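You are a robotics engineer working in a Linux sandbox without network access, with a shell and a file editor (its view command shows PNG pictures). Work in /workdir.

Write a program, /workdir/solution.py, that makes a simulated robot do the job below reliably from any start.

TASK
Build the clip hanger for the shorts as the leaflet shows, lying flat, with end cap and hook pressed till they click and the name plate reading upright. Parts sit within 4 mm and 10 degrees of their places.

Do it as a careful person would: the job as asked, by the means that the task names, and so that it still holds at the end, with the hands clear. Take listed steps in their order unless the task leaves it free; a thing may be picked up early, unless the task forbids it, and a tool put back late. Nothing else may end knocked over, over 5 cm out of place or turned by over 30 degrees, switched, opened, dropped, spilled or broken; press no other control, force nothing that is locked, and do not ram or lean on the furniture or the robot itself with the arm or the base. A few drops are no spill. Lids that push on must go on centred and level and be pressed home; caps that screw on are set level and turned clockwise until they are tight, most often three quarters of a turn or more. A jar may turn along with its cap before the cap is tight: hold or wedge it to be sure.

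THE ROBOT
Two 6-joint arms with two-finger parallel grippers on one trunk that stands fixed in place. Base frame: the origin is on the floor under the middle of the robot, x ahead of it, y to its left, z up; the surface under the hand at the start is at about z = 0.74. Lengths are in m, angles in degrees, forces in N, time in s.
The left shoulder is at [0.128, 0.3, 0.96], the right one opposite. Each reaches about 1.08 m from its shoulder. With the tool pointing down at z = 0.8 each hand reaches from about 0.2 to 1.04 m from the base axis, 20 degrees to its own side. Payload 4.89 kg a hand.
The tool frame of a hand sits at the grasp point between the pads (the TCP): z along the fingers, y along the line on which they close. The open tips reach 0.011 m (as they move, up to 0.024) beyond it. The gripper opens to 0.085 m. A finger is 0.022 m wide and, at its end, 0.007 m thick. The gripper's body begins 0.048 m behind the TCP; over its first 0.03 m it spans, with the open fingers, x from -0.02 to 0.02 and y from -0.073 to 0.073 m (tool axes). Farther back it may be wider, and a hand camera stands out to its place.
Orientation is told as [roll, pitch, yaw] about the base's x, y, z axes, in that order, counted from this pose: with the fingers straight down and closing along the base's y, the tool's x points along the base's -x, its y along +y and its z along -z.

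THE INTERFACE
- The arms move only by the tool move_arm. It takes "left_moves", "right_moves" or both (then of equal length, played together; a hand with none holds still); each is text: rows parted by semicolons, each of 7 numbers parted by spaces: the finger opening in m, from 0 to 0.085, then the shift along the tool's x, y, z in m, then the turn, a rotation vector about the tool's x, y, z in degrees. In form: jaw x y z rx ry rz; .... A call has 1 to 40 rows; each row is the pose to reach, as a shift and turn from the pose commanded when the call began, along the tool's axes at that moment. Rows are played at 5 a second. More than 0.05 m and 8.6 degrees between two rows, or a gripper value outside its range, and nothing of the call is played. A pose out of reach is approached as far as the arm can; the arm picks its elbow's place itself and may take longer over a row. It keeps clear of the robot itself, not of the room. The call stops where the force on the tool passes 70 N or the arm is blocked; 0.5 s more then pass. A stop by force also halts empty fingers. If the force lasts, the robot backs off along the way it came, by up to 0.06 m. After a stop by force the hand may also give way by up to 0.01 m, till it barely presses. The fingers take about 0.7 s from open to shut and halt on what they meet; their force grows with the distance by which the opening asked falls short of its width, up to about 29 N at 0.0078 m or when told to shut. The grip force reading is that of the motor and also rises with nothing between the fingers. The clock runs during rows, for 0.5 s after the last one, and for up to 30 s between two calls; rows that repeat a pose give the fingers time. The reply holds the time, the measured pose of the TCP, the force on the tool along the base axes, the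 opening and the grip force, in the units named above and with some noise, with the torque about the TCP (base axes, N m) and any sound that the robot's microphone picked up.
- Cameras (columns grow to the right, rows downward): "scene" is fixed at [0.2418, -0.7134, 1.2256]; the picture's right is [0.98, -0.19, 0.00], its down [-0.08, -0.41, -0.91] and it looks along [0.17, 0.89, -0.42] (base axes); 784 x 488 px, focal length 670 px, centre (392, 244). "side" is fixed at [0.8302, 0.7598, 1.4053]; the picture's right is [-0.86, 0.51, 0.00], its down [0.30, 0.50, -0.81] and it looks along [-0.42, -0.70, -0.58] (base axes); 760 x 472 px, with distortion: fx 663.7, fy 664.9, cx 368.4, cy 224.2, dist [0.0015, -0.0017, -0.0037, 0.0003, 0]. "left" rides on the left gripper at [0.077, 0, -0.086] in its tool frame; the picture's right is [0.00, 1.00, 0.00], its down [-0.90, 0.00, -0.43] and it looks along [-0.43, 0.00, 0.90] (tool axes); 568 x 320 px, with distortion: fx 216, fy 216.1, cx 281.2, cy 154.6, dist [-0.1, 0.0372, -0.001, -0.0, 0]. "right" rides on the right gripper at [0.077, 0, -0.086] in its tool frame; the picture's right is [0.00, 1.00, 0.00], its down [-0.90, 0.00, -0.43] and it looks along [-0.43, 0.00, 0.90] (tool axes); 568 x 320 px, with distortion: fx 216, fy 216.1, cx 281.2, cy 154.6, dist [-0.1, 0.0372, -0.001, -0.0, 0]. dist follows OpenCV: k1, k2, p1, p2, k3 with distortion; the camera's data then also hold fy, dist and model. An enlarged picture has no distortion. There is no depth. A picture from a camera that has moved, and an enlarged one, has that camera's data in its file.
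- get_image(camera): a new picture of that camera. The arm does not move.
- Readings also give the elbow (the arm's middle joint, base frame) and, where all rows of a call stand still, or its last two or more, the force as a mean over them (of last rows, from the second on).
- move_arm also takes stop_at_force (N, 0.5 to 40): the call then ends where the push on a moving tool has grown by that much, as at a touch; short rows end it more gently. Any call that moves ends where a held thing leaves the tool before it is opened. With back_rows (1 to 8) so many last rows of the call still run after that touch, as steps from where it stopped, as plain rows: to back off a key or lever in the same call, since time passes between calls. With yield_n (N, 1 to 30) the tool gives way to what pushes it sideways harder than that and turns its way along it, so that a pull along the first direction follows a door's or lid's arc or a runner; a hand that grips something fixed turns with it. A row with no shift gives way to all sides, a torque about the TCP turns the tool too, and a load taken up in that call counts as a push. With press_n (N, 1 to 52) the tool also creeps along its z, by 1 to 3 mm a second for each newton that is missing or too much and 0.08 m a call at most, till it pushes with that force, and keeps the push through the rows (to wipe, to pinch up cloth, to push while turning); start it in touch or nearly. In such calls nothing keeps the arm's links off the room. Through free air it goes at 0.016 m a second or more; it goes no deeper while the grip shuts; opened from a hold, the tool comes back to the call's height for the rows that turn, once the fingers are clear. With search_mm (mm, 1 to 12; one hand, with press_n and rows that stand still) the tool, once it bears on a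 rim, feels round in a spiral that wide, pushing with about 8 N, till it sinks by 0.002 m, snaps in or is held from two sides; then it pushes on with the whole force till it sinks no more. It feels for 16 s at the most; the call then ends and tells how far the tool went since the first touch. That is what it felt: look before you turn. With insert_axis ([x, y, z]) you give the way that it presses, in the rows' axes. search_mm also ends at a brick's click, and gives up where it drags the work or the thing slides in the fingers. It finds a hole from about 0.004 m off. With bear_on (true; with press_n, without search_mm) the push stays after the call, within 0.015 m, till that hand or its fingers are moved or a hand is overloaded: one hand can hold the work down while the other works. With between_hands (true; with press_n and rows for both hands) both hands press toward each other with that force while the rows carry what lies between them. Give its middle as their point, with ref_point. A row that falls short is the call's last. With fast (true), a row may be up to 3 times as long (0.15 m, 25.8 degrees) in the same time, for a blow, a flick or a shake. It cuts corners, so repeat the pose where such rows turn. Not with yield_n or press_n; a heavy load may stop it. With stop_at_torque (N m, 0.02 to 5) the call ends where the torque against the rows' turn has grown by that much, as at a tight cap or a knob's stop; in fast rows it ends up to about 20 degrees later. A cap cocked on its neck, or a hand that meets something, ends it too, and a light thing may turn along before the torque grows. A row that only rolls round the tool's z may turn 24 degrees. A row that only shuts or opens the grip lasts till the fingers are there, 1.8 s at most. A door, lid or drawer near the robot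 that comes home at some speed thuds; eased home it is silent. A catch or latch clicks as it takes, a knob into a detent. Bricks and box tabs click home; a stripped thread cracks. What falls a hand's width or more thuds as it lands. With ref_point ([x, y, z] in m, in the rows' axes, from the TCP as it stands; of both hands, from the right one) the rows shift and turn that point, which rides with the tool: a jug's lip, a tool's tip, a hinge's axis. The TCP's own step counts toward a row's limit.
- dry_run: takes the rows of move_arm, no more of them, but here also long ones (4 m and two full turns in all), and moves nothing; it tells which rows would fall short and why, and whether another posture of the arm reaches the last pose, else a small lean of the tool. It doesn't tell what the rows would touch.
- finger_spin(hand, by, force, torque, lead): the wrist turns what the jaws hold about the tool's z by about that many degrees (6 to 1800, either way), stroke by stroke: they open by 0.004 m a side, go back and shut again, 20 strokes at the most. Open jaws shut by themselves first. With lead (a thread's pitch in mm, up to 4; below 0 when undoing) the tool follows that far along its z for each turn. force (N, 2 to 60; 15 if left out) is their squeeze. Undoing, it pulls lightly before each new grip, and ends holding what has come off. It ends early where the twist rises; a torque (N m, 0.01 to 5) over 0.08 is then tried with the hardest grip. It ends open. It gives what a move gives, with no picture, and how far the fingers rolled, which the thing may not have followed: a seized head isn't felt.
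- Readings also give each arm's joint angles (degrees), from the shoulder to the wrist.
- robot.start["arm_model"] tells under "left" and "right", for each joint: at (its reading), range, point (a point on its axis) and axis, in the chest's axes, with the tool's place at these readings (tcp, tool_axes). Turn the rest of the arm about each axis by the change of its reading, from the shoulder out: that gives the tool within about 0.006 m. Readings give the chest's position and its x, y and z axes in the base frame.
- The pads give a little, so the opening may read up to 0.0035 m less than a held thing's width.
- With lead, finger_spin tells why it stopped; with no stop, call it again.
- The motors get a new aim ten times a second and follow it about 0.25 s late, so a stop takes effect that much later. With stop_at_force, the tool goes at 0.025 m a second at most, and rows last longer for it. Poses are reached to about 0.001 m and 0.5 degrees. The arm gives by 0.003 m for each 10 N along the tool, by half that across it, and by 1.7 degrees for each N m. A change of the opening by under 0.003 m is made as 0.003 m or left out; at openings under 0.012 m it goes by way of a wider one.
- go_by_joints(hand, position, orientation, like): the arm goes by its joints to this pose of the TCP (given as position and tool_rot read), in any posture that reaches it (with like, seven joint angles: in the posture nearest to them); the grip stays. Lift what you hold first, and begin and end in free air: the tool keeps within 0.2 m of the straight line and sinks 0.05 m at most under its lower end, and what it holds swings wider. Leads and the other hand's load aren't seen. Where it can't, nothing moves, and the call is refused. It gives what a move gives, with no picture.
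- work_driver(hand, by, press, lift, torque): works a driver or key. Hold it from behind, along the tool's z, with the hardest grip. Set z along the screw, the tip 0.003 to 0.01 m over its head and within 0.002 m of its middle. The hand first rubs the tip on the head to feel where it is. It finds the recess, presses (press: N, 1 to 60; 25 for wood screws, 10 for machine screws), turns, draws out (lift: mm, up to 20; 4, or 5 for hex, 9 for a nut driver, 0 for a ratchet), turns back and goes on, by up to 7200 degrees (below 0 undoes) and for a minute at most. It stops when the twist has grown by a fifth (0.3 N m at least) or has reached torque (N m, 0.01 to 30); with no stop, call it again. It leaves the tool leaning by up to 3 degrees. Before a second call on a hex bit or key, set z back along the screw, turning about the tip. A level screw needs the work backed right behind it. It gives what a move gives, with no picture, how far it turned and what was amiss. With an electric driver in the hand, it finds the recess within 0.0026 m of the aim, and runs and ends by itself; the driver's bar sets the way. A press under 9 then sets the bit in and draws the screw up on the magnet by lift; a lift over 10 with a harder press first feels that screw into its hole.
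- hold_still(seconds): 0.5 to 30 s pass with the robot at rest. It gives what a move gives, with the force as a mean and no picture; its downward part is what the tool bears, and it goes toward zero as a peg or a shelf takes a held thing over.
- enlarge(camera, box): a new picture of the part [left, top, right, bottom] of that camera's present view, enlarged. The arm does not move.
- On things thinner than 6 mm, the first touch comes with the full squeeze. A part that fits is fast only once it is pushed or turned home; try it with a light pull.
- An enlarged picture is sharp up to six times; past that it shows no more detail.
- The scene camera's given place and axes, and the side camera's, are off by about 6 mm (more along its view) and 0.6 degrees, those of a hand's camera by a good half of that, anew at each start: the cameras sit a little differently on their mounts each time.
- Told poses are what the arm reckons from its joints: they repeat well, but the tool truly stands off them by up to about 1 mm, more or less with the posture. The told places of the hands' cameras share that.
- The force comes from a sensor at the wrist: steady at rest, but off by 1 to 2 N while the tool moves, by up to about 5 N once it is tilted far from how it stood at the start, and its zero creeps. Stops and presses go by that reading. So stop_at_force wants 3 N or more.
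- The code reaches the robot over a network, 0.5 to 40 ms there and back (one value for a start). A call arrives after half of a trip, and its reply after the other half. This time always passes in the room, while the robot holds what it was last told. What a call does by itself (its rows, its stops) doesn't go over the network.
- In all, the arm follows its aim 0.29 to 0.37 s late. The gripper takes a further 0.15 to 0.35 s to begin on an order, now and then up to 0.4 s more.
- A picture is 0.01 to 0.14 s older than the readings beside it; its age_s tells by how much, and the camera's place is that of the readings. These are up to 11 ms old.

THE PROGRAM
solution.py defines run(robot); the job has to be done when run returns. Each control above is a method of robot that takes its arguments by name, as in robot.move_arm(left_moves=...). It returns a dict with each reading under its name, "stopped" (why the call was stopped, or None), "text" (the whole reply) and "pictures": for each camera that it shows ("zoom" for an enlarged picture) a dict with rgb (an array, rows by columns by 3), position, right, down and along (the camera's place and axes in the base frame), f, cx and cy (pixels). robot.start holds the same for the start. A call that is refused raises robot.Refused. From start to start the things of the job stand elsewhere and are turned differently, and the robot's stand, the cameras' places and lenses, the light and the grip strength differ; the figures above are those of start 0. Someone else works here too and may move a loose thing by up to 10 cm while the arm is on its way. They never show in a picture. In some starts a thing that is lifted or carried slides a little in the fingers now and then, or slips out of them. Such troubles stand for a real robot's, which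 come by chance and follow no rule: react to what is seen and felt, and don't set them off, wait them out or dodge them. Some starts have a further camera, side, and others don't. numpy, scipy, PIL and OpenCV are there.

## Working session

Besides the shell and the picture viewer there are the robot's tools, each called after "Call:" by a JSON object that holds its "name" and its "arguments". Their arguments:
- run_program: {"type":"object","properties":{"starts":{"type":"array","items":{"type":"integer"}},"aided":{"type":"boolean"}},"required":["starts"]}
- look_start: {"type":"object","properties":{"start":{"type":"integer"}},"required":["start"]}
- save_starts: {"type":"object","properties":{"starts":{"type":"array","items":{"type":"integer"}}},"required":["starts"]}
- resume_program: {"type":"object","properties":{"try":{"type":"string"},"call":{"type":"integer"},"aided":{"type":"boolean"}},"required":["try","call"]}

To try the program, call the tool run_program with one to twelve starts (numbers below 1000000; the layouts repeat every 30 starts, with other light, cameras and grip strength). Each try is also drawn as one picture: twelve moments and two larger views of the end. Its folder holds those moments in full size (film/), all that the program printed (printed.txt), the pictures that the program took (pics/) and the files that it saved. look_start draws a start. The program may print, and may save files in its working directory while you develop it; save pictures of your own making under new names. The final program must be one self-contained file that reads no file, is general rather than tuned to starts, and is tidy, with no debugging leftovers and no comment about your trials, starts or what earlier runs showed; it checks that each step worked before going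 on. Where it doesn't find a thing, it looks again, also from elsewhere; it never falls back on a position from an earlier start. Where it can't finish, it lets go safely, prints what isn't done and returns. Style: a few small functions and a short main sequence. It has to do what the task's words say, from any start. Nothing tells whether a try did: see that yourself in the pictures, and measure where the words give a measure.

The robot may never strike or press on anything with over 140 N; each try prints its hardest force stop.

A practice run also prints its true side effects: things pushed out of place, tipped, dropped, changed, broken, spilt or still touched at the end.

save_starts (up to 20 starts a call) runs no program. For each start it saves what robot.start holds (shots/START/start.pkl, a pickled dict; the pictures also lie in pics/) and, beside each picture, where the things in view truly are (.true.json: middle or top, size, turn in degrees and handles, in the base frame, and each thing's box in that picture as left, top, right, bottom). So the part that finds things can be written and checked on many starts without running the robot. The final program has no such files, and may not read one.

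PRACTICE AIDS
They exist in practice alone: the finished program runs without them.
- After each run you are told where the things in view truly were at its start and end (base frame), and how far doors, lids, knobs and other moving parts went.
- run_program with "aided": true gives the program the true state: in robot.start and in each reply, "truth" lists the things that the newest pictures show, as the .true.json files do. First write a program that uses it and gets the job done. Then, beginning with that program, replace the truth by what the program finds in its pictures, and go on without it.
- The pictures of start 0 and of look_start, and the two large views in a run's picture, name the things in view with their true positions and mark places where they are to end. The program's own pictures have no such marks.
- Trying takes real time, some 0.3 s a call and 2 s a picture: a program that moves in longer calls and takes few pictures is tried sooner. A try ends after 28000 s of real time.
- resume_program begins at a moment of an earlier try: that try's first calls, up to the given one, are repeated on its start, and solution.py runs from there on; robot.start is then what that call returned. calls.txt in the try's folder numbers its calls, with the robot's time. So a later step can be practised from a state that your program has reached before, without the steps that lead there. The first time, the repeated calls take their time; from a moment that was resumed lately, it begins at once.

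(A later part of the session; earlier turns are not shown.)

Call:
{"name": "run_program", "arguments": {"starts": [28,58,88,7,26,20,27,15,25,23,50,2], "aided": true}}

```text
start 28: the program ran to its end; ended at 483 s after 405 calls; force stops 0; side effects: none; picture: runs/051_start28/film.png
truly, at the start (base frame, m): waistband clip middle [0.516, 0.206, 0.754], turned -130.0 degrees; waistband clip middle [0.256, -0.422, 0.754], turned 138.0 degrees; non-slip sleeve middle [0.317, -0.09, 0.754], turned 177.0 degrees; hanger rod middle [0.262, -0.139, 0.759], turned -180.0 degrees; size cube middle [0.41, -0.36, 0.754], turned -90.0 degrees; name plate middle [0.318, -0.244, 0.752], turned -13.0 degrees; rod end cap middle [0.322, 0.13, 0.753], turned 90.0 degrees; swivel hook middle [0.534, 0.12, 0.756], turned -90.0 degrees; wooden hanger frame middle [0.44, -0.12, 0.754], turned -90.0 degrees; green project board middle [0.432, -0.12, 0.75], turned -90.0 degrees; clip hanger leaflet middle [0.759, -0.079, 0.873], turned -90.0 degrees
truly, at the end (base frame, m): waistband clip middle [0.389, -0.001, 0.754], turned -90.0 degrees; waistband clip middle [0.387, -0.245, 0.754], turned -90.0 degrees; non-slip sleeve middle [0.398, -0.123, 0.754], turned -11.0 degrees; hanger rod middle [0.398, -0.125, 0.753], turned 180.0 degrees; size cube middle [0.497, -0.124, 0.754], turned -90.0 degrees; name plate middle [0.46, -0.123, 0.763], turned -91.0 degrees; rod end cap middle [0.4, 0.041, 0.753], turned 0.0 degrees; swivel hook middle [0.53, -0.124, 0.754], turned -90.0 degrees; blue denim shorts middle [0.466, 0.77, 0.745], its own corners (two of the hem, then the upper outer ends) [[0.704, 1.087, 0.753], [0.704, 0.454, 0.748], [0.226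, 0.572, 0.747], [0.226, 0.965, 0.757]], the middle of its top edge [0.225, 0.771, 0.744], 100% lying open
The hanger is built.
real 948 moves 207 pics 53

start 58: the program ran to its end; ended at 494 s after 402 calls; force stops 0; side effects: none; picture: runs/051_start58/film.png
truly, at the start (base frame, m): waistband clip middle [0.516, 0.205, 0.754], turned -130.0 degrees; waistband clip middle [0.256, -0.423, 0.754], turned 138.0 degrees; non-slip sleeve middle [0.317, -0.09, 0.754], turned 177.0 degrees; hanger rod middle [0.262, -0.14, 0.759], turned -180.0 degrees; size cube middle [0.41, -0.36, 0.754], turned -90.0 degrees; name plate middle [0.318, -0.244, 0.752], turned -13.0 degrees; rod end cap middle [0.322, 0.13, 0.753], turned 90.0 degrees; swivel hook middle [0.534, 0.12, 0.756], turned -90.0 degrees; wooden hanger frame middle [0.44, -0.12, 0.754], turned -90.0 degrees; clip hanger leaflet middle [0.759, -0.079, 0.873], turned -90.0 degrees; green project board middle [0.432, -0.12, 0.75], turned -90.0 degrees
truly, at the end (base frame, m): waistband clip middle [0.388, 0.0, 0.754], turned -90.0 degrees; waistband clip middle [0.386, -0.244, 0.754], turned -90.0 degrees; non-slip sleeve middle [0.397, -0.122, 0.754], turned -6.0 degrees; hanger rod middle [0.398, -0.124, 0.753], turned 180.0 degrees; size cube middle [0.496, -0.122, 0.754], turned -90.0 degrees; name plate middle [0.459, -0.122, 0.763], turned -90.0 degrees; rod end cap middle [0.399, 0.042, 0.753], turned 0.0 degrees; swivel hook middle [0.529, -0.122, 0.754], turned -90.0 degrees; blue denim shorts middle [0.467, 0.77, 0.745], its own corners (two of the hem, then the upper outer ends) [[0.705, 1.086, 0.753], [0.704, 0.454, 0.748], [0.226, 0.572, 0.747], [0.226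, 0.965, 0.757]], the middle of its top edge [0.225, 0.77, 0.744], 100% lying open
The hanger is built.
real 942 moves 204 pics 53

start 88: the program ran to its end; ended at 539 s after 434 calls; force stops 0; side effects: none; picture: runs/051_start88/film.png
truly, at the start (base frame, m): waistband clip middle [0.516, 0.206, 0.754], turned -130.0 degrees; waistband clip middle [0.256, -0.422, 0.754], turned 138.0 degrees; non-slip sleeve middle [0.317, -0.09, 0.754], turned 177.0 degrees; hanger rod middle [0.262, -0.139, 0.759], turned -180.0 degrees; size cube middle [0.41, -0.36, 0.754], turned -90.0 degrees; name plate middle [0.318, -0.244, 0.752], turned -13.0 degrees; rod end cap middle [0.322, 0.13, 0.753], turned 90.0 degrees; swivel hook middle [0.534, 0.12, 0.756], turned -90.0 degrees; clip hanger leaflet middle [0.759, -0.079, 0.873], turned -90.0 degrees; wooden hanger frame middle [0.44, -0.12, 0.754], turned -90.0 degrees; green project board middle [0.432, -0.12, 0.75], turned -90.0 degrees
truly, at the end (base frame, m): waistband clip middle [0.389, 0.001, 0.754], turned -90.0 degrees; waistband clip middle [0.387, -0.243, 0.754], turned -90.0 degrees; non-slip sleeve middle [0.398, -0.121, 0.754], turned -8.0 degrees; hanger rod middle [0.398, -0.124, 0.753], turned 180.0 degrees; size cube middle [0.497, -0.122, 0.754], turned -90.0 degrees; name plate middle [0.46, -0.122, 0.763], turned -90.0 degrees; rod end cap middle [0.4, 0.042, 0.753], turned 0.0 degrees; swivel hook middle [0.53, -0.123, 0.754], turned -90.0 degrees; blue denim shorts middle [0.466, 0.77, 0.745], its own corners (two of the hem, then the upper outer ends) [[0.704, 1.087, 0.753], [0.704, 0.454, 0.748], [0.226, 0.572, 0.747], [0.226, 0.965, 0.757]], the middle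 of its top edge [0.225, 0.771, 0.744], 100% lying open
Looking again: the left hand lost its load
The hanger is built.
real 1075 moves 224 pics 60

start 7: the program ran to its end; ended at 502 s after 356 calls; force stops 0; side effects: none; picture: runs/051_start7/film.png
truly, at the start (base frame, m): waistband clip middle [0.54, 0.152, 0.754], turned 136.0 degrees; waistband clip middle [0.269, -0.271, 0.754], turned -5.0 degrees; non-slip sleeve middle [0.317, 0.06, 0.754], turned -177.0 degrees; hanger rod middle [0.262, 0.01, 0.759], turned -180.0 degrees; size cube middle [0.41, -0.21, 0.754], turned -90.0 degrees; name plate middle [0.352, -0.168, 0.752], turned 95.0 degrees; rod end cap middle [0.322, 0.28, 0.753], turned 90.0 degrees; swivel hook middle [0.534, 0.27, 0.756], turned -90.0 degrees; wooden hanger frame middle [0.44, 0.03, 0.754], turned -90.0 degrees; clip hanger leaflet middle [0.767, 0.038, 0.873], turned -90.0 degrees; green project board middle [0.432, 0.03, 0.75], turned -90.0 degrees
truly, at the end (base frame, m): waistband clip middle [0.388, 0.15, 0.754], turned -90.0 degrees; waistband clip middle [0.388, -0.094, 0.754], turned -90.0 degrees; non-slip sleeve middle [0.398, 0.028, 0.754], turned -4.0 degrees; hanger rod middle [0.399, 0.025, 0.753], turned -180.0 degrees; size cube middle [0.498, 0.028, 0.754], turned -90.0 degrees; name plate middle [0.46, 0.027, 0.763], turned -90.0 degrees; rod end cap middle [0.399, 0.191, 0.753], turned 0.0 degrees; swivel hook middle [0.53, 0.027, 0.754], turned -90.0 degrees
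The hanger is built.
real 929 moves 204 pics 53

start 26: the program ran to its end; ended at 524 s after 381 calls; force stops 0; side effects: none; picture: runs/051_start26/film.png
truly, at the start (base frame, m): waistband clip middle [0.6, 0.282, 0.754], turned 99.0 degrees; waistband clip middle [0.377, -0.333, 0.754], turned 141.0 degrees; non-slip sleeve middle [0.317, 0.01, 0.754], turned 179.0 degrees; hanger rod middle [0.262, -0.04, 0.759], turned -180.0 degrees; size cube middle [0.41, -0.26, 0.754], turned -90.0 degrees; name plate middle [0.275, -0.272, 0.752], turned -75.0 degrees; rod end cap middle [0.322, 0.23, 0.753], turned 90.0 degrees; swivel hook middle [0.534, 0.22, 0.756], turned -90.0 degrees; clip hanger leaflet middle [0.773, -0.022, 0.873], turned -87.0 degrees; wooden hanger frame middle [0.44, -0.02, 0.754], turned -90.0 degrees; green project board middle [0.432, -0.02, 0.75], turned -90.0 degrees
truly, at the end (base frame, m): waistband clip middle [0.387, 0.1, 0.754], turned -90.0 degrees; waistband clip middle [0.388, -0.144, 0.754], turned -90.0 degrees; non-slip sleeve middle [0.397, -0.022, 0.754], turned -7.0 degrees; hanger rod middle [0.398, -0.025, 0.753], turned -180.0 degrees; size cube middle [0.497, -0.022, 0.754], turned -90.0 degrees; name plate middle [0.459, -0.022, 0.763], turned -89.0 degrees; rod end cap middle [0.397, 0.141, 0.753], turned 180.0 degrees; swivel hook middle [0.53, -0.022, 0.754], turned -90.0 degrees
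Looking again: the cube is not where it was
The hanger is built.
real 985 moves 212 pics 60

start 20: the program ran to its end; ended at 541 s after 304 calls; force stops 0; side effects: none; picture: runs/051_start20/film.png
truly, at the start (base frame, m): waistband clip middle [0.668, 0.329, 0.748], turned 58.0 degrees; waistband clip middle [0.757, -0.333, 0.754], turned -21.0 degrees; non-slip sleeve middle [0.467, -0.04, 0.754], turned -173.0 degrees; hanger rod middle [0.412, -0.09, 0.759], turned -180.0 degrees; size cube middle [0.56, -0.31, 0.754], turned -90.0 degrees; name plate middle [0.522, -0.426, 0.749], turned -123.0 degrees; rod end cap middle [0.472, 0.18, 0.753], turned 90.0 degrees; swivel hook middle [0.684, 0.17, 0.756], turned -90.0 degrees; wooden hanger frame middle [0.59, -0.07, 0.754], turned -90.0 degrees; green project board middle [0.582, -0.07, 0.75], turned -90.0 degrees
truly, at the end (base frame, m): waistband clip middle [0.539, 0.051, 0.754], turned -90.0 degrees; waistband clip middle [0.539, -0.194, 0.754], turned -90.0 degrees; non-slip sleeve middle [0.549, -0.072, 0.754], turned -7.0 degrees; hanger rod middle [0.55, -0.074, 0.753], turned -180.0 degrees; size cube middle [0.648, -0.072, 0.754], turned -90.0 degrees; name plate middle [0.611, -0.072, 0.763], turned -90.0 degrees; rod end cap middle [0.55, 0.092, 0.753], turned 0.0 degrees; swivel hook middle [0.681, -0.072, 0.754], turned -90.0 degrees
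Looking again: the left hand missed its grip
The hanger is built.
real 946 moves 218 pics 59

start 27: the program ran to its end; ended at 497 s after 286 calls; force stops 0; side effects: none; picture: runs/051_start27/film.png
truly, at the start (base frame, m): waistband clip middle [0.458, 0.236, 0.754], turned -98.0 degrees; waistband clip middle [0.366, -0.35, 0.748], turned 59.0 degrees; non-slip sleeve middle [0.367, 0.06, 0.754], turned 172.0 degrees; hanger rod middle [0.312, 0.01, 0.759], turned -180.0 degrees; size cube middle [0.46, -0.21, 0.754], turned -90.0 degrees; name plate middle [0.622, -0.143, 0.752], turned 36.0 degrees; rod end cap middle [0.372, 0.28, 0.753], turned 90.0 degrees; swivel hook middle [0.584, 0.27, 0.756], turned -90.0 degrees; clip hanger leaflet middle [0.824, -0.012, 0.873], turned -87.0 degrees; wooden hanger frame middle [0.49, 0.03, 0.754], turned -90.0 degrees; green project board middle [0.482, 0.03, 0.75], turned -90.0 degrees
truly, at the end (base frame, m): waistband clip middle [0.439, 0.15, 0.754], turned -90.0 degrees; waistband clip middle [0.437, -0.095, 0.754], turned -90.0 degrees; non-slip sleeve middle [0.448, 0.027, 0.754], turned -8.0 degrees; hanger rod middle [0.448, 0.026, 0.753], turned 180.0 degrees; size cube middle [0.547, 0.028, 0.754], turned -91.0 degrees; name plate middle [0.51, 0.027, 0.763], turned -90.0 degrees; rod end cap middle [0.45, 0.191, 0.753], turned 0.0 degrees; swivel hook middle [0.58, 0.027, 0.754], turned -90.0 degrees
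Looking again: the cube is not where it was
The hanger is built.
real 873 moves 204 pics 58

start 15: the program ran to its end; ended at 588 s after 323 calls; force stops 0; side effects: none; picture: runs/051_start15/film.png
truly, at the start (base frame, m): waistband clip middle [0.777, 0.271, 0.754], turned 175.0 degrees; waistband clip middle [0.666, -0.352, 0.754], turned -76.0 degrees; non-slip sleeve middle [0.567, -0.04, 0.754], turned 180.0 degrees; hanger rod middle [0.512, -0.09, 0.759], turned -180.0 degrees; size cube middle [0.66, -0.31, 0.754], turned -90.0 degrees; name plate middle [0.593, -0.352, 0.752], turned 132.0 degrees; rod end cap middle [0.572, 0.18, 0.753], turned 90.0 degrees; swivel hook middle [0.784, 0.17, 0.756], turned -90.0 degrees; wooden hanger frame middle [0.69, -0.07, 0.754], turned -90.0 degrees; green project board middle [0.682, -0.07, 0.75], turned -90.0 degrees; clip hanger leaflet middle [1.022, -0.073, 0.873], turned -90.0 degrees
truly, at the end (base frame, m): waistband clip middle [0.637, 0.051, 0.754], turned -90.0 degrees; waistband clip middle [0.638, -0.194, 0.754], turned -90.0 degrees; non-slip sleeve middle [0.648, -0.072, 0.754], turned -6.0 degrees; hanger rod middle [0.648, -0.074, 0.753], turned -180.0 degrees; size cube middle [0.747, -0.071, 0.754], turned -90.0 degrees; name plate middle [0.711, -0.072, 0.763], turned -90.0 degrees; rod end cap middle [0.648, 0.092, 0.753], turned 0.0 degrees; swivel hook middle [0.78, -0.071, 0.754], turned -90.0 degrees
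Looking again: the left clip is off its place
Looking again: the left hand missed its grip
The hanger is built.
real 1053 moves 227 pics 66

start 25: the program ran to its end; ended at 534 s after 318 calls; force stops 0; side effects: none; picture: runs/051_start25/film.png
truly, at the start (base frame, m): waistband clip middle [0.712, 0.124, 0.754], turned -137.0 degrees; waistband clip middle [0.653, -0.292, 0.754], turned -128.0 degrees; non-slip sleeve middle [0.417, 0.01, 0.754], turned -175.0 degrees; hanger rod middle [0.362, -0.04, 0.759], turned -180.0 degrees; size cube middle [0.51, -0.26, 0.754], turned -90.0 degrees; name plate middle [0.497, -0.346, 0.752], turned 133.0 degrees; rod end cap middle [0.422, 0.23, 0.753], turned 90.0 degrees; swivel hook middle [0.634, 0.22, 0.756], turned -90.0 degrees; clip hanger leaflet middle [0.862, -0.083, 0.873], turned -88.0 degrees; wooden hanger frame middle [0.54, -0.02, 0.754], turned -90.0 degrees; green project board middle [0.532, -0.02, 0.75], turned -90.0 degrees
truly, at the end (base frame, m): waistband clip middle [0.487, 0.101, 0.754], turned -90.0 degrees; waistband clip middle [0.486, -0.143, 0.754], turned -90.0 degrees; non-slip sleeve middle [0.497, -0.021, 0.754], turned -8.0 degrees; hanger rod middle [0.497, -0.023, 0.753], turned 180.0 degrees; size cube middle [0.596, -0.021, 0.754], turned -90.0 degrees; name plate middle [0.559, -0.02, 0.763], turned -90.0 degrees; rod end cap middle [0.498, 0.143, 0.753], turned 0.0 degrees; swivel hook middle [0.629, -0.021, 0.754], turned -90.0 degrees
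Looking again: the sleeve is off its place
The hanger is built.
real 950 moves 232 pics 60

start 23: the program ran to its end; ended at 461 s after 267 calls; force stops 0; side effects: none; picture: runs/051_start23/film.png
truly, at the start (base frame, m): waistband clip middle [0.333, 0.257, 0.754], turned 4.0 degrees; waistband clip middle [0.644, -0.238, 0.754], turned -68.0 degrees; non-slip sleeve middle [0.367, -0.04, 0.754], turned 176.0 degrees; hanger rod middle [0.312, -0.09, 0.759], turned -180.0 degrees; size cube middle [0.46, -0.31, 0.754], turned -90.0 degrees; name plate middle [0.337, -0.398, 0.752], turned 20.0 degrees; rod end cap middle [0.372, 0.18, 0.753], turned 90.0 degrees; swivel hook middle [0.584, 0.17, 0.756], turned -90.0 degrees; clip hanger leaflet middle [0.819, -0.076, 0.873], turned -93.0 degrees; wooden hanger frame middle [0.49, -0.07, 0.754], turned -90.0 degrees; green project board middle [0.482, -0.07, 0.75], turned -90.0 degrees
truly, at the end (base frame, m): waistband clip middle [0.437, 0.05, 0.754], turned -90.0 degrees; waistband clip middle [0.437, -0.194, 0.754], turned -90.0 degrees; non-slip sleeve middle [0.447, -0.072, 0.754], turned -9.0 degrees; hanger rod middle [0.448, -0.074, 0.753], turned -180.0 degrees; size cube middle [0.547, -0.072, 0.754], turned -91.0 degrees; name plate middle [0.51, -0.072, 0.763], turned -90.0 degrees; rod end cap middle [0.448, 0.092, 0.753], turned 0.0 degrees; swivel hook middle [0.58, -0.072, 0.754], turned -90.0 degrees; blue denim shorts middle [0.517, 0.82, 0.745], its own corners (two of the hem, then the upper outer ends) [[0.755, 1.136, 0.753], [0.754, 0.504, 0.748], [0.276, 0.622, 0.747], [0.276, 1.015, 0.757]], the middle of its top edge [0.275, 0.82, 0.744],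 100% lying open
The hanger is built.
real 818 moves 194 pics 51

start 50: the program ran to its end; ended at 499 s after 279 calls; force stops 0; side effects: none; picture: runs/051_start50/film.png
truly, at the start (base frame, m): waistband clip middle [0.668, 0.329, 0.748], turned 58.0 degrees; waistband clip middle [0.757, -0.333, 0.754], turned -21.0 degrees; non-slip sleeve middle [0.467, -0.04, 0.754], turned -173.0 degrees; hanger rod middle [0.412, -0.09, 0.759], turned -180.0 degrees; size cube middle [0.56, -0.31, 0.754], turned -90.0 degrees; name plate middle [0.522, -0.426, 0.749], turned -123.0 degrees; rod end cap middle [0.472, 0.18, 0.753], turned 90.0 degrees; swivel hook middle [0.684, 0.17, 0.756], turned -90.0 degrees; wooden hanger frame middle [0.59, -0.07, 0.754], turned -90.0 degrees; green project board middle [0.582, -0.07, 0.75], turned -90.0 degrees; clip hanger leaflet middle [0.917, -0.081, 0.873], turned -95.0 degrees
truly, at the end (base frame, m): waistband clip middle [0.539, 0.05, 0.754], turned -91.0 degrees; waistband clip middle [0.537, -0.194, 0.754], turned -91.0 degrees; non-slip sleeve middle [0.548, -0.072, 0.754], turned -4.0 degrees; hanger rod middle [0.548, -0.075, 0.753], turned 180.0 degrees; size cube middle [0.647, -0.073, 0.754], turned -91.0 degrees; name plate middle [0.611, -0.072, 0.763], turned -91.0 degrees; rod end cap middle [0.55, 0.091, 0.753], turned 0.0 degrees; swivel hook middle [0.68, -0.074, 0.754], turned -91.0 degrees
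The hanger is built.
real 867 moves 204 pics 52

start 2: the program ran to its end; ended at 508 s after 298 calls; force stops 0; side effects: none; picture: runs/051_start2/film.png
truly, at the start (base frame, m): waistband clip middle [0.305, 0.305, 0.754], turned -8.0 degrees; waistband clip middle [0.659, -0.159, 0.754], turned -40.0 degrees; non-slip sleeve middle [0.367, 0.06, 0.754], turned 176.0 degrees; hanger rod middle [0.312, 0.01, 0.759], turned -180.0 degrees; size cube middle [0.46, -0.21, 0.754], turned -90.0 degrees; name plate middle [0.476, -0.159, 0.752], turned 9.0 degrees; rod end cap middle [0.372, 0.28, 0.753], turned 90.0 degrees; swivel hook middle [0.584, 0.27, 0.756], turned -90.0 degrees; wooden hanger frame middle [0.49, 0.03, 0.754], turned -90.0 degrees; green project board middle [0.482, 0.03, 0.75], turned -90.0 degrees; clip hanger leaflet middle [0.812, 0.032, 0.873], turned -90.0 degrees
truly, at the end (base frame, m): waistband clip middle [0.438, 0.149, 0.754], turned -90.0 degrees; waistband clip middle [0.437, -0.095, 0.754], turned -90.0 degrees; non-slip sleeve middle [0.447, 0.027, 0.754], turned -8.0 degrees; hanger rod middle [0.448, 0.025, 0.753], turned 180.0 degrees; size cube middle [0.547, 0.027, 0.754], turned -90.0 degrees; name plate middle [0.509, 0.027, 0.763], turned -90.0 degrees; rod end cap middle [0.449, 0.191, 0.753], turned 179.0 degrees; swivel hook middle [0.579, 0.027, 0.754], turned -90.0 degrees
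Looking again: the end cap is not where it was
The hanger is built.
real 932 moves 213 pics 59
```

```bash
cd /workdir; grep -h "missed its grip" -B4 runs/051_*/debug.txt | cut -c1-230; grep -h -A4 "lay_aside right clip" runs/051_start{28,58,7}/debug.txt | cut -c1-200; grep AUDIT runs/051_*/debug.txt | cut -c1-200; grep -h "sleeve is off" -B3 runs/051_start25/debug.txt | cut -c1-200;  cat clean.py src/z_debug.py src/t_place.py > solution.py; python3 -c "import solution"
```

```text
  find frame (left) pic 44 sc 0.94 ag 1.00 [690.8 -69.2 754.8   0.   -0.   -0. ] 0.96 | true [690. -70. 754.] yaw -90.0 tilt 90 z [746. 762.] | seat err 
  find end cap (left) pic 45 sc 0.95 ag 0.66 [572.4 179.6 753.6  90.1  -0.   -0. ] 0.79 | true [572. 179. 753.] yaw 90.0 tilt 90 z [746. 759.] | seat err 
      t356 left [572.4 183.6 748.8  90.1  -0.   -0. ] err [-0.14  0.21 -0.05  0.24  0.   -0.1 ] F [-0.6  0.7 -0.1] T [-0.11 -0.08 -0.01] w 25.6  
      t358 left [572.4 183.6 748.8  90.1  -0.   -0. ] err [-0.14  0.21 -0.05  0.24  0.   -0.1 ] F [-0.4  0.7 -0.3] T [-0.1  -0.06 -0.02] w 0.0  
Looking again: the left hand missed its grip
--
  find frame (left) pic 24 sc 0.92 ag 1.00 [591.1 -69.3 753.4  -0.   -0.   -0. ] 0.86 | true [590. -70. 754.] yaw -90.0 tilt 90 z [746. 762.] | seat err 
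  find left clip (left) pic 25 sc 0.97 ag 0.73 [668.2 330.1 747.4 148.3  -0.   -0. ] 0.96 | true [668. 329. 748.] yaw 58.0 tilt 0 z [740. 756.] | seat err 
      t158 left [682.6 321.2 742.4 148.3  -0.   -0. ] err [-0.39  0.13  0.2   0.01 -0.1  -0.1 ] F [ 0.1 -0.1  0.5] T [0.03 0.   0.02] w 31.7  
      t160 left [682.6 321.2 742.4 148.3  -0.   -0. ] err [-0.39  0.13  0.2   0.01 -0.1  -0.1 ] F [-0.2  0.   0.6] T [ 0.01 -0.03  0.01] w 0.0  
Looking again: the left hand missed its grip
lay_aside right clip t=113/61
  find right clip (right) pic 23 sc 0.97 ag 0.85 [ 255.7 -422.8  753.1 -131.7   -0.     0. ] 0.97 | true [ 256. -422.  754.] yaw 138.0 tilt 0 z [746. 762.] | seat err 
      t126 right [ 255.7 -422.8  753.1  -41.7   35.    -0. ] err [ 0.06  0.37  0.28  0.01 -0.2  -0.31] F [-0.5 -0.3  0.5] T [ 0.   -0.06 -0.06] w 68.0  
      t128 right [ 255.7 -422.8  753.1  -41.7   35.    -0. ] err [-0.05  0.44  0.44  0.17 -0.2  -0.12] F [-0.4 -0.3  0.9] T [ 0.01 -0.07 -0.06] w 58.0  
      t136 right [ 482.4 -416.   753.     0.    35.     0. ] err [-0.15 -0.94  0.35  0.16  0.1  -0.01] F [0.1 0.1 3.2] T [ 0.12  0.09 -0.02] w 58.0  
--
lay_aside right clip t=117/62
  find right clip (right) pic 23 sc 0.98 ag 0.77 [ 256.6 -422.6  753.9 -131.6    0.     0. ] 0.97 | true [ 256. -423.  754.] yaw 138.0 tilt 0 z [746. 762.] | seat err 
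      t128 right [ 256.6 -422.6  753.9  -41.6   35.     0. ] err [ 0.25 -0.24  0.13 -0.02  0.   -0.29] F [0.8 0.3 0.3] T [-0.07  0.07  0.03] w 68.4  
      t130 right [ 256.6 -422.6  753.9  -41.6   35.     0. ] err [ 0.19 -0.24  0.21 -0.02  0.   -0.29] F [0.4 0.2 0.4] T [-0.07  0.02  0.  ] w 58.0  
      t139 right [ 480.5 -418.   753.4    0.    35.     0. ] err [-0.24  0.06  0.44  0.    0.    0.  ] F [0.3 0.  1.8] T [-0.05  0.08 -0.02] w 58.0  
--
lay_aside right clip t=116/60
  find right clip (right) pic 23 sc 0.97 ag 0.81 [ 268.8 -271.   754.2   85.1    0.     0. ] 0.97 | true [ 269. -271.  754.] yaw -5.0 tilt 0 z [746. 762.] | seat err 
      t127 right [ 273.5 -250.6  749.2   85.1    0.     0. ] err [-0.2   0.01 -0.28  0.15  0.1   0.2 ] F [ 0.4 -1.   1. ] T [0.14 0.05 0.01] w 31.6  
      t128 right [ 273.5 -250.6  749.2   85.1    0.     0. ] err [-0.2   0.01 -0.28  0.15  0.1   0.2 ] F [ 0.5 -0.4  1.1] T [ 0.03  0.08 -0.01] w 22.0  
      t136 right [ 485.2 -247.5  748.4   90.     0.     0. ] err [ 0.22 -0.32  0.5  -0.1   0.1  -0.2 ] F [ 0.9 -0.6  0.3] T [0.08 0.13 0.  ] w 22.0  
runs/051_start15/debug.txt:   AUDIT t491 left [802.5 -71.3 786.8   0.   11.    0. ] err [-18.5   1.    6.1   0.1  -0.4  -0. ] F [-2.2 -0.5 -0.2] T [ 0.07 -0.28 -0.01] {'jaw': 85, 'rest': 2} find/look 
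runs/051_start15/debug.txt:   AUDIT t495 left [820.4 -42.1 817.4  90.  -14.2   0. ] err [-1.1  2.6 -1.2 -2.9  1.2 -1. ] F [-0.4  0.2 -0.5] T [ 0.   -0.06 -0.04] {'jaw': 85, 'rest': 2} find_hole/look |
runs/051_start28/debug.txt:   AUDIT t247 right [ 262.1 -187.2  752.6   90.1    0.     0. ] err [-0.2  0.1  0.3 -0.2 -0.  -0. ] F [-1.3 -0.4  5.8] T [-0.01  0.06  0.04] {'jaw': 0, 'rest': 3} take/grasp
runs/051_start50/debug.txt:   AUDIT t464 left [ 420.  500. 1000.    0.    0.    0.] err [-1.5 -1.1  1.8  0.2  0.  -0.1] F [ 0.8 -0.6 -0.3] T [ 0.08  0.12 -0.02] {'jaw': 85} stand_by/reach | 't: 463.9\
runs/051_start58/debug.txt:   AUDIT t175 left [ 493.6 -118.3  821.3    0.    11.     0. ] err [ 1.7  0.4 -2.  -0.1  0.   0.2] F [0.3 1.5 0.2] T [-0.21  0.02  0.04] {'jaw': 85, 'rest': 2} find/look | '
runs/051_start7/debug.txt:   AUDIT t175 left [495.7  29.7 820.9   0.   11.    0. ] err [-0.5  0.7 -2.4 -0.4 -0.1  0.2] F [ 0.1 -0.4 -0.2] T [ 0.04  0.01 -0.01] {'jaw': 85, 'rest': 2} find/look | 't: 1
      t99 right [499.3 -19.3 755.9  90.    0.   -0. ] err [-0.5  -0.53  0.1   0.21 -0.2   0.1 ] F [ 0.   0.3 -0.5] T [-0.04 -0.01  0.03] w 15.1  
      t101 right [499.3 -19.3 748.4  90.    0.   -0. ] err [ 0.06  0.17  1.2  -0.29 -0.1   0.1 ] F [-0.2 -0.2  0.2] T [-0.06 -0.04  0.02] w 15.1  stopped in row 4 (right hand): the force on the tool c
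  find sleeve (right) pic 20 sc 0.94 ag 1.00 [498.5 -19.2 754.   89.6  -0.   -0. ] 1.00 | true [499. -20. 754.] yaw -171.0 tilt 90 z [746. 762.] | seat err [ 0.3  0.8 -0.4]
Looking again: the sleeve is off its place
```

Call:
{"name": "run_program", "arguments": {"starts": [390,395,397,399,401,406,416,418,391,393,412,394], "aided": true}}

```text
start 390: the program ran to its end; ended at 610 s after 334 calls; force stops 0; side effects: none; picture: runs/052_start390/film.png
truly, at the start (base frame, m): waistband clip middle [0.373, 0.288, 0.754], turned -163.0 degrees; waistband clip middle [0.226, -0.075, 0.754], turned 176.0 degrees; non-slip sleeve middle [0.317, 0.11, 0.754], turned 178.0 degrees; hanger rod middle [0.262, 0.06, 0.759], turned -180.0 degrees; size cube middle [0.41, -0.16, 0.754], turned -90.0 degrees; name plate middle [0.577, -0.215, 0.752], turned 149.0 degrees; rod end cap middle [0.322, 0.33, 0.753], turned 90.0 degrees; swivel hook middle [0.534, 0.32, 0.756], turned -90.0 degrees; clip hanger leaflet middle [0.771, 0.079, 0.873], turned -87.0 degrees; wooden hanger frame middle [0.44, 0.08, 0.754], turned -90.0 degrees; green project board middle [0.432, 0.08, 0.75], turned -90.0 degrees
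truly, at the end (base frame, m): waistband clip middle [0.301, 0.425, 0.753], turned -96.0 degrees; waistband clip middle [0.252, -0.398, 0.748], turned -159.0 degrees; non-slip sleeve middle [0.4, 0.08, 0.754], turned 171.0 degrees; hanger rod middle [0.262, 0.061, 0.759], turned -180.0 degrees; size cube middle [0.41, -0.16, 0.754], turned -90.0 degrees; name plate middle [0.455, -0.291, 0.746], turned 80.0 degrees; rod end cap middle [0.322, 0.33, 0.753], turned 90.0 degrees; swivel hook middle [0.534, 0.32, 0.756], turned -90.0 degrees
placed name plate off [ 454. -291.  747.   80.]
placed right clip near [ 253. -398.  749.  -69.]
placed left clip near [301. 422. 753.  -6.]
Looking again: the right clip is not where it was
Looking again: the right clip is not where it was
Looking again: the right clip is not where it was
Looking again: the right clip is not where it was
Looking again: the right clip is not where it was
Looking again: the right clip is not where it was
Looking again: the sleeve is not where it was
Looking again: the right clip is not where it was
Looking again: the right clip is not where it was
Looking again: the right clip is not where it was
Not fitted: sleeve, right clip, left clip, rod, end cap, cube, hook, name plate
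real 932 moves 178 pics 99

start 395: the program ran to its end; ended at 787 s after 476 calls; force stops 0; side effects: none; picture: runs/052_start395/film.png
truly, at the start (base frame, m): waistband clip middle [0.599, 0.293, 0.754], turned 57.0 degrees; waistband clip middle [0.524, -0.229, 0.754], turned -53.0 degrees; non-slip sleeve middle [0.317, 0.01, 0.754], turned 172.0 degrees; hanger rod middle [0.262, -0.04, 0.759], turned -180.0 degrees; size cube middle [0.41, -0.26, 0.754], turned -90.0 degrees; name plate middle [0.602, -0.178, 0.752], turned -139.0 degrees; rod end cap middle [0.322, 0.23, 0.753], turned 90.0 degrees; swivel hook middle [0.534, 0.22, 0.756], turned -90.0 degrees; clip hanger leaflet middle [0.766, -0.021, 0.873], turned -91.0 degrees; wooden hanger frame middle [0.44, -0.02, 0.754], turned -90.0 degrees
truly, at the end (base frame, m): waistband clip middle [0.389, 0.1, 0.754], turned -90.0 degrees; waistband clip middle [0.391, -0.144, 0.754], turned -90.0 degrees; non-slip sleeve middle [0.4, -0.022, 0.754], turned -12.0 degrees; hanger rod middle [0.4, -0.025, 0.753], turned -179.0 degrees; size cube middle [0.498, -0.021, 0.754], turned -90.0 degrees; name plate middle [0.462, -0.02, 0.763], turned -90.0 degrees; rod end cap middle [0.399, 0.141, 0.753], turned 178.0 degrees; swivel hook middle [0.531, -0.021, 0.754], turned -90.0 degrees
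harness name plate the right hand missed its grip
harness right clip the right hand lost its load
harness left clip the left hand missed its grip
placed end cap off [ 434.  340.  747. -162.]
Looking again: the left hand lost its load
Looking again: the part does not go in
The hanger is built.
real 1230 moves 337 pics 75

start 397: the program ran to its end; ended at 655 s after 595 calls; force stops 0; side effects: none; picture: runs/052_start397/film.png
truly, at the start (base frame, m): waistband clip middle [0.54, 0.152, 0.754], turned 136.0 degrees; waistband clip middle [0.269, -0.271, 0.754], turned -5.0 degrees; non-slip sleeve middle [0.317, 0.06, 0.754], turned -177.0 degrees; hanger rod middle [0.262, 0.011, 0.759], turned -180.0 degrees; size cube middle [0.41, -0.21, 0.754], turned -90.0 degrees; name plate middle [0.352, -0.168, 0.752], turned 95.0 degrees; rod end cap middle [0.322, 0.28, 0.753], turned 90.0 degrees; swivel hook middle [0.534, 0.27, 0.756], turned -90.0 degrees; clip hanger leaflet middle [0.767, 0.038, 0.873], turned -90.0 degrees; wooden hanger frame middle [0.44, 0.03, 0.754], turned -90.0 degrees; green project board middle [0.432, 0.03, 0.75], turned -90.0 degrees
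truly, at the end (base frame, m): waistband clip middle [0.388, 0.151, 0.754], turned -90.0 degrees; waistband clip middle [0.388, -0.093, 0.754], turned -90.0 degrees; non-slip sleeve middle [0.398, 0.029, 0.754], turned -8.0 degrees; hanger rod middle [0.398, 0.026, 0.753], turned -179.0 degrees; size cube middle [0.497, 0.028, 0.754], turned -90.0 degrees; name plate middle [0.459, 0.029, 0.763], turned -90.0 degrees; rod end cap middle [0.399, 0.192, 0.753], turned 0.0 degrees; swivel hook middle [0.53, 0.029, 0.754], turned -90.0 degrees
harness name plate the right hand lost its load
placed right clip near [ 277. -381.  748.   83.]
placed left clip off [542. 408. 748.  82.]
placed end cap near [287. 415. 746. 169.]
The hanger is built.
real 1111 moves 262 pics 62

start 399: the program ran to its end; ended at 720 s after 520 calls; force stops 0; side effects: none; picture: runs/052_start399/film.png
truly, at the start (base frame, m): waistband clip middle [0.55, 0.283, 0.754], turned -57.0 degrees; waistband clip middle [0.547, -0.007, 0.754], turned -38.0 degrees; non-slip sleeve middle [0.317, 0.01, 0.754], turned 168.0 degrees; hanger rod middle [0.262, -0.04, 0.759], turned -180.0 degrees; size cube middle [0.41, -0.26, 0.754], turned -90.0 degrees; name plate middle [0.344, -0.24, 0.752], turned -121.0 degrees; rod end cap middle [0.322, 0.23, 0.753], turned 90.0 degrees; swivel hook middle [0.534, 0.22, 0.756], turned -90.0 degrees; clip hanger leaflet middle [0.761, -0.087, 0.873], turned -90.0 degrees; wooden hanger frame middle [0.44, -0.02, 0.754], turned -90.0 degrees; green project board middle [0.432, -0.02, 0.75], turned -90.0 degrees
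truly, at the end (base frame, m): waistband clip middle [0.252, 0.397, 0.748], turned 94.0 degrees; waistband clip middle [0.389, -0.143, 0.754], turned -90.0 degrees; non-slip sleeve middle [0.4, -0.021, 0.754], turned -179.0 degrees; hanger rod middle [0.262, -0.039, 0.759], turned -180.0 degrees; size cube middle [0.41, -0.26, 0.754], turned -90.0 degrees; name plate middle [0.549, -0.376, 0.746], turned -27.0 degrees; rod end cap middle [0.322, 0.23, 0.753], turned 90.0 degrees; swivel hook middle [0.534, 0.22, 0.756], turned -90.0 degrees
placed name plate off [ 549. -377.  745.  -29.]
placed right clip near [ 277. -394.  747.   66.]
placed left clip near [ 251.  397.  747. -176.]
Looking again: the left clip is not where it was
Looking again: the left clip is not where it was
Looking again: the left clip is not where it was
Looking again: the left clip is not where it was
Looking again: the left clip is not where it was
Looking again: the left clip is not where it was
Looking again: the left clip is not where it was
Looking again: the left clip is not where it was
Looking again: the left clip is not where it was
Not fitted: sleeve, right clip, left clip, rod, end cap, cube, hook, name plate
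real 1149 moves 235 pics 105

start 401: the program ran to its end; ended at 1054 s after 2865 calls; force stops 0; side effects: none; picture: runs/052_start401/film.png
truly, at the start (base frame, m): waistband clip middle [0.382, 0.187, 0.754], turned 4.0 degrees; waistband clip middle [0.55, -0.209, 0.754], turned 134.0 degrees; non-slip sleeve middle [0.317, 0.01, 0.754], turned 179.0 degrees; hanger rod middle [0.262, -0.04, 0.759], turned -180.0 degrees; size cube middle [0.41, -0.26, 0.754], turned -90.0 degrees; name plate middle [0.36, -0.274, 0.752], turned 155.0 degrees; rod end cap middle [0.322, 0.23, 0.753], turned 90.0 degrees; swivel hook middle [0.534, 0.22, 0.756], turned -90.0 degrees; wooden hanger frame middle [0.44, -0.02, 0.754], turned -90.0 degrees; green project board middle [0.432, -0.02, 0.75], turned -90.0 degrees; clip hanger leaflet middle [0.762, 0.039, 0.873], turned -92.0 degrees
truly, at the end (base frame, m): waistband clip middle [0.389, 0.1, 0.754], turned -90.0 degrees; waistband clip middle [0.387, -0.144, 0.754], turned -90.0 degrees; non-slip sleeve middle [0.398, -0.022, 0.754], turned -8.0 degrees; hanger rod middle [0.398, -0.025, 0.753], turned 180.0 degrees; size cube middle [0.497, -0.024, 0.754], turned -90.0 degrees; name plate middle [0.244, -0.32, 0.752], turned 121.0 degrees; rod end cap middle [0.399, 0.141, 0.753], turned 0.0 degrees; swivel hook middle [0.53, -0.024, 0.754], turned -90.0 degrees
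placed name plate near [ 241. -317.  752.  121.]
placed right clip off [ 526. -412.  748.  -67.]
harness left clip the left clip is not where it was
placed end cap near [ 280.  302.  753. -162.]
Looking again: the right hand did not get where it should: out of reach
Looking again: the right hand did not get where it should: out of reach
Looking again: the right hand did not get where it should: out of reach
Looking again: the right hand did not get where it should: out of reach
Looking again: the right hand did not get where it should: out of reach
Looking again: the right hand did not get where it should: out of reach
Looking again: the right hand did not get where it should: out of reach
Looking again: the right hand did not get where it should: out of reach
Looking again: the right hand did not get where it should: out of reach
Not fitted: name plate
real 2253 moves 400 pics 125

start 406: the program ran to its end; ended at 719 s after 792 calls; force stops 0; side effects: none; picture: runs/052_start406/film.png
truly, at the start (base frame, m): waistband clip middle [0.584, 0.242, 0.754], turned 39.0 degrees; waistband clip middle [0.355, -0.344, 0.754], turned 60.0 degrees; non-slip sleeve middle [0.317, -0.04, 0.754], turned 177.0 degrees; hanger rod middle [0.262, -0.09, 0.759], turned -180.0 degrees; size cube middle [0.41, -0.31, 0.754], turned -90.0 degrees; name plate middle [0.551, -0.25, 0.752], turned 53.0 degrees; rod end cap middle [0.322, 0.18, 0.753], turned 90.0 degrees; swivel hook middle [0.534, 0.17, 0.756], turned -90.0 degrees; clip hanger leaflet middle [0.759, -0.049, 0.873], turned -92.0 degrees; wooden hanger frame middle [0.44, -0.07, 0.754], turned -90.0 degrees; green project board middle [0.432, -0.07, 0.75], turned -90.0 degrees
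truly, at the end (base frame, m): waistband clip middle [0.388, 0.05, 0.754], turned -90.0 degrees; waistband clip middle [0.388, -0.194, 0.754], turned -90.0 degrees; non-slip sleeve middle [0.398, -0.072, 0.754], turned -7.0 degrees; hanger rod middle [0.399, -0.074, 0.753], turned -180.0 degrees; size cube middle [0.497, -0.072, 0.754], turned -90.0 degrees; name plate middle [0.46, -0.072, 0.763], turned -90.0 degrees; rod end cap middle [0.398, 0.092, 0.753], turned 0.0 degrees; swivel hook middle [0.53, -0.072, 0.754], turned -90.0 degrees; blue denim shorts middle [0.467, 0.82, 0.745], its own corners (two of the hem, then the upper outer ends) [[0.705, 1.136, 0.753], [0.704, 0.504, 0.748], [0.226, 0.622, 0.747], [0.226, 1.015, 0.757]], the middle of its top edge [0.225, 0.82, 0.744], 100% lying open
placed name plate off [ 424. -442.  746.  159.]
placed right clip near [ 246. -337.  754.  157.]
placed left clip off [414. 321. 748.  83.]
placed end cap near [304. 348. 747. 124.]
Looking again: the left clip is not where it was
The hanger is built.
real 1167 moves 276 pics 71

start 416: the program ran to its end; ended at 738 s after 944 calls; force stops 0; side effects: none; picture: runs/052_start416/film.png
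truly, at the start (base frame, m): waistband clip middle [0.6, 0.282, 0.754], turned 99.0 degrees; waistband clip middle [0.377, -0.333, 0.754], turned 141.0 degrees; non-slip sleeve middle [0.317, 0.01, 0.754], turned 179.0 degrees; hanger rod middle [0.262, -0.04, 0.759], turned -180.0 degrees; size cube middle [0.41, -0.26, 0.754], turned -90.0 degrees; name plate middle [0.275, -0.272, 0.752], turned -75.0 degrees; rod end cap middle [0.322, 0.23, 0.753], turned 90.0 degrees; swivel hook middle [0.534, 0.22, 0.756], turned -90.0 degrees; wooden hanger frame middle [0.44, -0.02, 0.754], turned -90.0 degrees; green project board middle [0.432, -0.02, 0.75], turned -90.0 degrees; clip hanger leaflet middle [0.773, -0.022, 0.873], turned -87.0 degrees
truly, at the end (base frame, m): waistband clip middle [0.389, 0.101, 0.754], turned -90.0 degrees; waistband clip middle [0.388, -0.143, 0.754], turned -90.0 degrees; non-slip sleeve middle [0.398, -0.021, 0.754], turned -8.0 degrees; hanger rod middle [0.399, -0.024, 0.753], turned 180.0 degrees; size cube middle [0.498, -0.022, 0.754], turned -90.0 degrees; name plate middle [0.46, -0.021, 0.763], turned -90.0 degrees; rod end cap middle [0.4, 0.142, 0.753], turned 0.0 degrees; swivel hook middle [0.53, -0.022, 0.754], turned -90.0 degrees
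harness right clip the right clip is not where it was
placed left clip near [249. 396. 748. 102.]
Looking again: the right clip is not where it was
Looking again: the right hand missed its grip
Looking again: the right hand missed its grip
The hanger is built.
real 1359 moves 271 pics 85

start 418: the program ran to its end; ended at 935 s after 700 calls; force stops 0; side effects: none; picture: runs/052_start418/film.png
truly, at the start (base frame, m): waistband clip middle [0.516, 0.206, 0.754], turned -130.0 degrees; waistband clip middle [0.256, -0.422, 0.754], turned 138.0 degrees; non-slip sleeve middle [0.317, -0.09, 0.754], turned 177.0 degrees; hanger rod middle [0.262, -0.139, 0.759], turned -180.0 degrees; size cube middle [0.41, -0.36, 0.754], turned -90.0 degrees; name plate middle [0.318, -0.244, 0.752], turned -13.0 degrees; rod end cap middle [0.322, 0.13, 0.753], turned 90.0 degrees; swivel hook middle [0.534, 0.12, 0.756], turned -90.0 degrees; clip hanger leaflet middle [0.759, -0.079, 0.873], turned -90.0 degrees
truly, at the end (base frame, m): waistband clip middle [0.269, 0.406, 0.748], turned -3.0 degrees; waistband clip middle [0.392, -0.243, 0.754], turned -91.0 degrees; non-slip sleeve middle [0.402, -0.12, 0.754], turned -179.0 degrees; hanger rod middle [0.262, -0.139, 0.759], turned -180.0 degrees; size cube middle [0.41, -0.36, 0.754], turned -90.0 degrees; name plate middle [0.424, -0.504, 0.746], turned -16.0 degrees; rod end cap middle [0.322, 0.13, 0.753], turned 90.0 degrees; swivel hook middle [0.534, 0.12, 0.756], turned -90.0 degrees; blue denim shorts middle [0.466, 0.77, 0.745], its own corners (two of the hem, then the upper outer ends) [[0.704, 1.087, 0.753], [0.704, 0.454, 0.748], [0.226, 0.572, 0.747], [0.226, 0.965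, 0.757]], the middle of its top edge [0.225, 0.771, 0.744], 100% lying open
placed name plate off [ 423. -504.  745.  -16.]
placed right clip near [ 257. -415.  753.  113.]
placed left clip near [270. 407. 748.  87.]
Looking again: the right hand lost its load
Looking again: the frame had been pushed askew
Looking again: the right clip is not where it was
Looking again: the left clip is not where it was
Looking again: the left clip is not where it was
Looking again: the left clip is not where it was
Looking again: the left clip is not where it was
Looking again: the left clip is not where it was
Looking again: the left clip is not where it was
Looking again: the left clip is not where it was
Looking again: the left clip is not where it was
Looking again: the left clip is not where it was
Not fitted: sleeve, right clip, left clip, rod, end cap, cube, hook, name plate
real 1429 moves 313 pics 128

start 391: the program ran to its end; ended at 894 s after 853 calls; force stops 0; side effects: none; picture: runs/052_start391/film.png
truly, at the start (base frame, m): waistband clip middle [0.433, 0.311, 0.754], turned -167.0 degrees; waistband clip middle [0.389, -0.377, 0.752], turned -42.0 degrees; non-slip sleeve middle [0.367, 0.01, 0.754], turned 176.0 degrees; hanger rod middle [0.312, -0.039, 0.759], turned -180.0 degrees; size cube middle [0.46, -0.26, 0.754], turned -90.0 degrees; name plate middle [0.539, -0.333, 0.752], turned 133.0 degrees; rod end cap middle [0.372, 0.23, 0.753], turned 90.0 degrees; swivel hook middle [0.584, 0.22, 0.756], turned -90.0 degrees; wooden hanger frame middle [0.49, -0.02, 0.754], turned -90.0 degrees; green project board middle [0.482, -0.02, 0.75], turned -90.0 degrees; clip hanger leaflet middle [0.815, 0.003, 0.873], turned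 -89.0 degrees
truly, at the end (base frame, m): waistband clip middle [0.44, 0.104, 0.754], turned -90.0 degrees; waistband clip middle [0.441, -0.141, 0.754], turned -88.0 degrees; non-slip sleeve middle [0.45, -0.018, 0.754], turned -143.0 degrees; hanger rod middle [0.45, -0.023, 0.753], turned -180.0 degrees; size cube middle [0.527, -0.261, 0.754], turned -90.0 degrees; name plate middle [0.287, -0.353, 0.752], turned 171.0 degrees; rod end cap middle [0.291, 0.39, 0.747], turned 42.0 degrees; swivel hook middle [0.585, 0.22, 0.756], turned -90.0 degrees
placed name plate near [ 287. -352.  753.  172.]
placed right clip off [ 511. -402.  749.  -52.]
harness left clip the left hand lost its load
placed end cap near [292. 391. 746.  37.]
Looking again: the right hand lost its load
Looking again: the end cap is not where it was
Looking again: the end cap is not where it was
Looking again: the left hand did not get where it should: out of reach
Looking again: the end cap is not where it was
Looking again: the end cap is not where it was
Looking again: the left hand did not get where it should: out of reach
Looking again: the end cap is not where it was
Looking again: the end cap is not where it was
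Looking again: the left hand did not get where it should: out of reach
Not fitted: end cap, cube, hook, name plate
real 1374 moves 285 pics 114

start 393: the program ran to its end; ended at 612 s after 419 calls; force stops 0; side effects: none; picture: runs/052_start393/film.png
truly, at the start (base frame, m): waistband clip middle [0.65, 0.167, 0.754], turned -15.0 degrees; waistband clip middle [0.513, -0.199, 0.754], turned -33.0 degrees; non-slip sleeve middle [0.367, 0.06, 0.754], turned -176.0 degrees; hanger rod middle [0.312, 0.01, 0.759], turned -180.0 degrees; size cube middle [0.46, -0.21, 0.754], turned -90.0 degrees; name plate middle [0.507, -0.305, 0.752], turned 16.0 degrees; rod end cap middle [0.372, 0.28, 0.753], turned 90.0 degrees; swivel hook middle [0.584, 0.27, 0.756], turned -90.0 degrees; clip hanger leaflet middle [0.825, 0.029, 0.873], turned -94.0 degrees; wooden hanger frame middle [0.49, 0.03, 0.754], turned -90.0 degrees; green project board middle [0.482, 0.03, 0.75], turned -90.0 degrees
truly, at the end (base frame, m): waistband clip middle [0.437, 0.151, 0.754], turned -90.0 degrees; waistband clip middle [0.437, -0.094, 0.754], turned -90.0 degrees; non-slip sleeve middle [0.447, 0.028, 0.754], turned -8.0 degrees; hanger rod middle [0.448, 0.026, 0.753], turned -180.0 degrees; size cube middle [0.547, 0.029, 0.754], turned -90.0 degrees; name plate middle [0.51, 0.028, 0.763], turned -90.0 degrees; rod end cap middle [0.448, 0.192, 0.753], turned 0.0 degrees; swivel hook middle [0.579, 0.028, 0.754], turned -90.0 degrees
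placed name plate off [ 472. -349.  745. -171.]
placed right clip near [ 288. -312.  747.   34.]
harness left clip the left hand did not get where it should: out of reach
The hanger is built.
real 978 moves 249 pics 61

start 412: the program ran to its end; ended at 809 s after 777 calls; force stops 0; side effects: none; picture: runs/052_start412/film.png
truly, at the start (base frame, m): waistband clip middle [0.564, 0.397, 0.754], turned -143.0 degrees; waistband clip middle [0.377, -0.11, 0.754], turned 80.0 degrees; non-slip sleeve middle [0.367, 0.11, 0.754], turned 176.0 degrees; hanger rod middle [0.312, 0.06, 0.759], turned -180.0 degrees; size cube middle [0.46, -0.16, 0.754], turned -90.0 degrees; name plate middle [0.602, -0.229, 0.752], turned 67.0 degrees; rod end cap middle [0.372, 0.33, 0.753], turned 90.0 degrees; swivel hook middle [0.584, 0.32, 0.756], turned -90.0 degrees; wooden hanger frame middle [0.49, 0.08, 0.754], turned -90.0 degrees; green project board middle [0.482, 0.08, 0.75], turned -90.0 degrees; clip hanger leaflet middle [0.816, 0.055, 0.873], turned -86.0 degrees
truly, at the end (base frame, m): waistband clip middle [0.437, 0.2, 0.754], turned -90.0 degrees; waistband clip middle [0.438, -0.044, 0.754], turned -90.0 degrees; non-slip sleeve middle [0.448, 0.078, 0.754], turned -7.0 degrees; hanger rod middle [0.448, 0.075, 0.753], turned -180.0 degrees; size cube middle [0.547, 0.078, 0.754], turned -90.0 degrees; name plate middle [0.51, 0.077, 0.763], turned -90.0 degrees; rod end cap middle [0.448, 0.241, 0.753], turned 0.0 degrees; swivel hook middle [0.58, 0.077, 0.754], turned -90.0 degrees
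placed name plate near [ 305. -381.  746.  125.]
placed right clip off [ 479. -283.  748.  105.]
placed left clip off [419. 467. 748. -84.]
placed end cap near [ 297.  434.  746. -105.]
Looking again: the right clip is off its place
Looking again: the left hand lost its load
Looking again: the right hand lost its load
The hanger is built.
real 1298 moves 302 pics 86

start 394: the program ran to its end; ended at 630 s after 349 calls; force stops 0; side effects: none; picture: runs/052_start394/film.png
truly, at the start (base frame, m): waistband clip middle [0.643, 0.261, 0.754], turned 151.0 degrees; waistband clip middle [0.733, -0.199, 0.754], turned -50.0 degrees; non-slip sleeve middle [0.467, -0.04, 0.754], turned 171.0 degrees; hanger rod middle [0.412, -0.09, 0.759], turned -180.0 degrees; size cube middle [0.56, -0.31, 0.754], turned -90.0 degrees; name plate middle [0.693, -0.342, 0.752], turned -120.0 degrees; rod end cap middle [0.472, 0.18, 0.753], turned 90.0 degrees; swivel hook middle [0.684, 0.17, 0.756], turned -90.0 degrees; wooden hanger frame middle [0.59, -0.07, 0.754], turned -90.0 degrees; green project board middle [0.582, -0.07, 0.75], turned -90.0 degrees; clip hanger leaflet middle [0.918, -0.065, 0.873], turned -94.0 degrees
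truly, at the end (base frame, m): waistband clip middle [0.538, 0.049, 0.754], turned -90.0 degrees; waistband clip middle [0.538, -0.195, 0.754], turned -90.0 degrees; non-slip sleeve middle [0.548, -0.073, 0.754], turned -6.0 degrees; hanger rod middle [0.549, -0.075, 0.753], turned -180.0 degrees; size cube middle [0.647, -0.073, 0.754], turned -90.0 degrees; name plate middle [0.61, -0.072, 0.763], turned -90.0 degrees; rod end cap middle [0.549, 0.091, 0.753], turned 2.0 degrees; swivel hook middle [0.68, -0.072, 0.754], turned -90.0 degrees
placed name plate off [ 570. -435.  747.   94.]
placed right clip off [ 471. -442.  749.  -92.]
placed left clip off [490. 292. 747. 179.]
placed end cap off [576. 299. 746. -95.]
The hanger is built.
real 932 moves 249 pics 60
```

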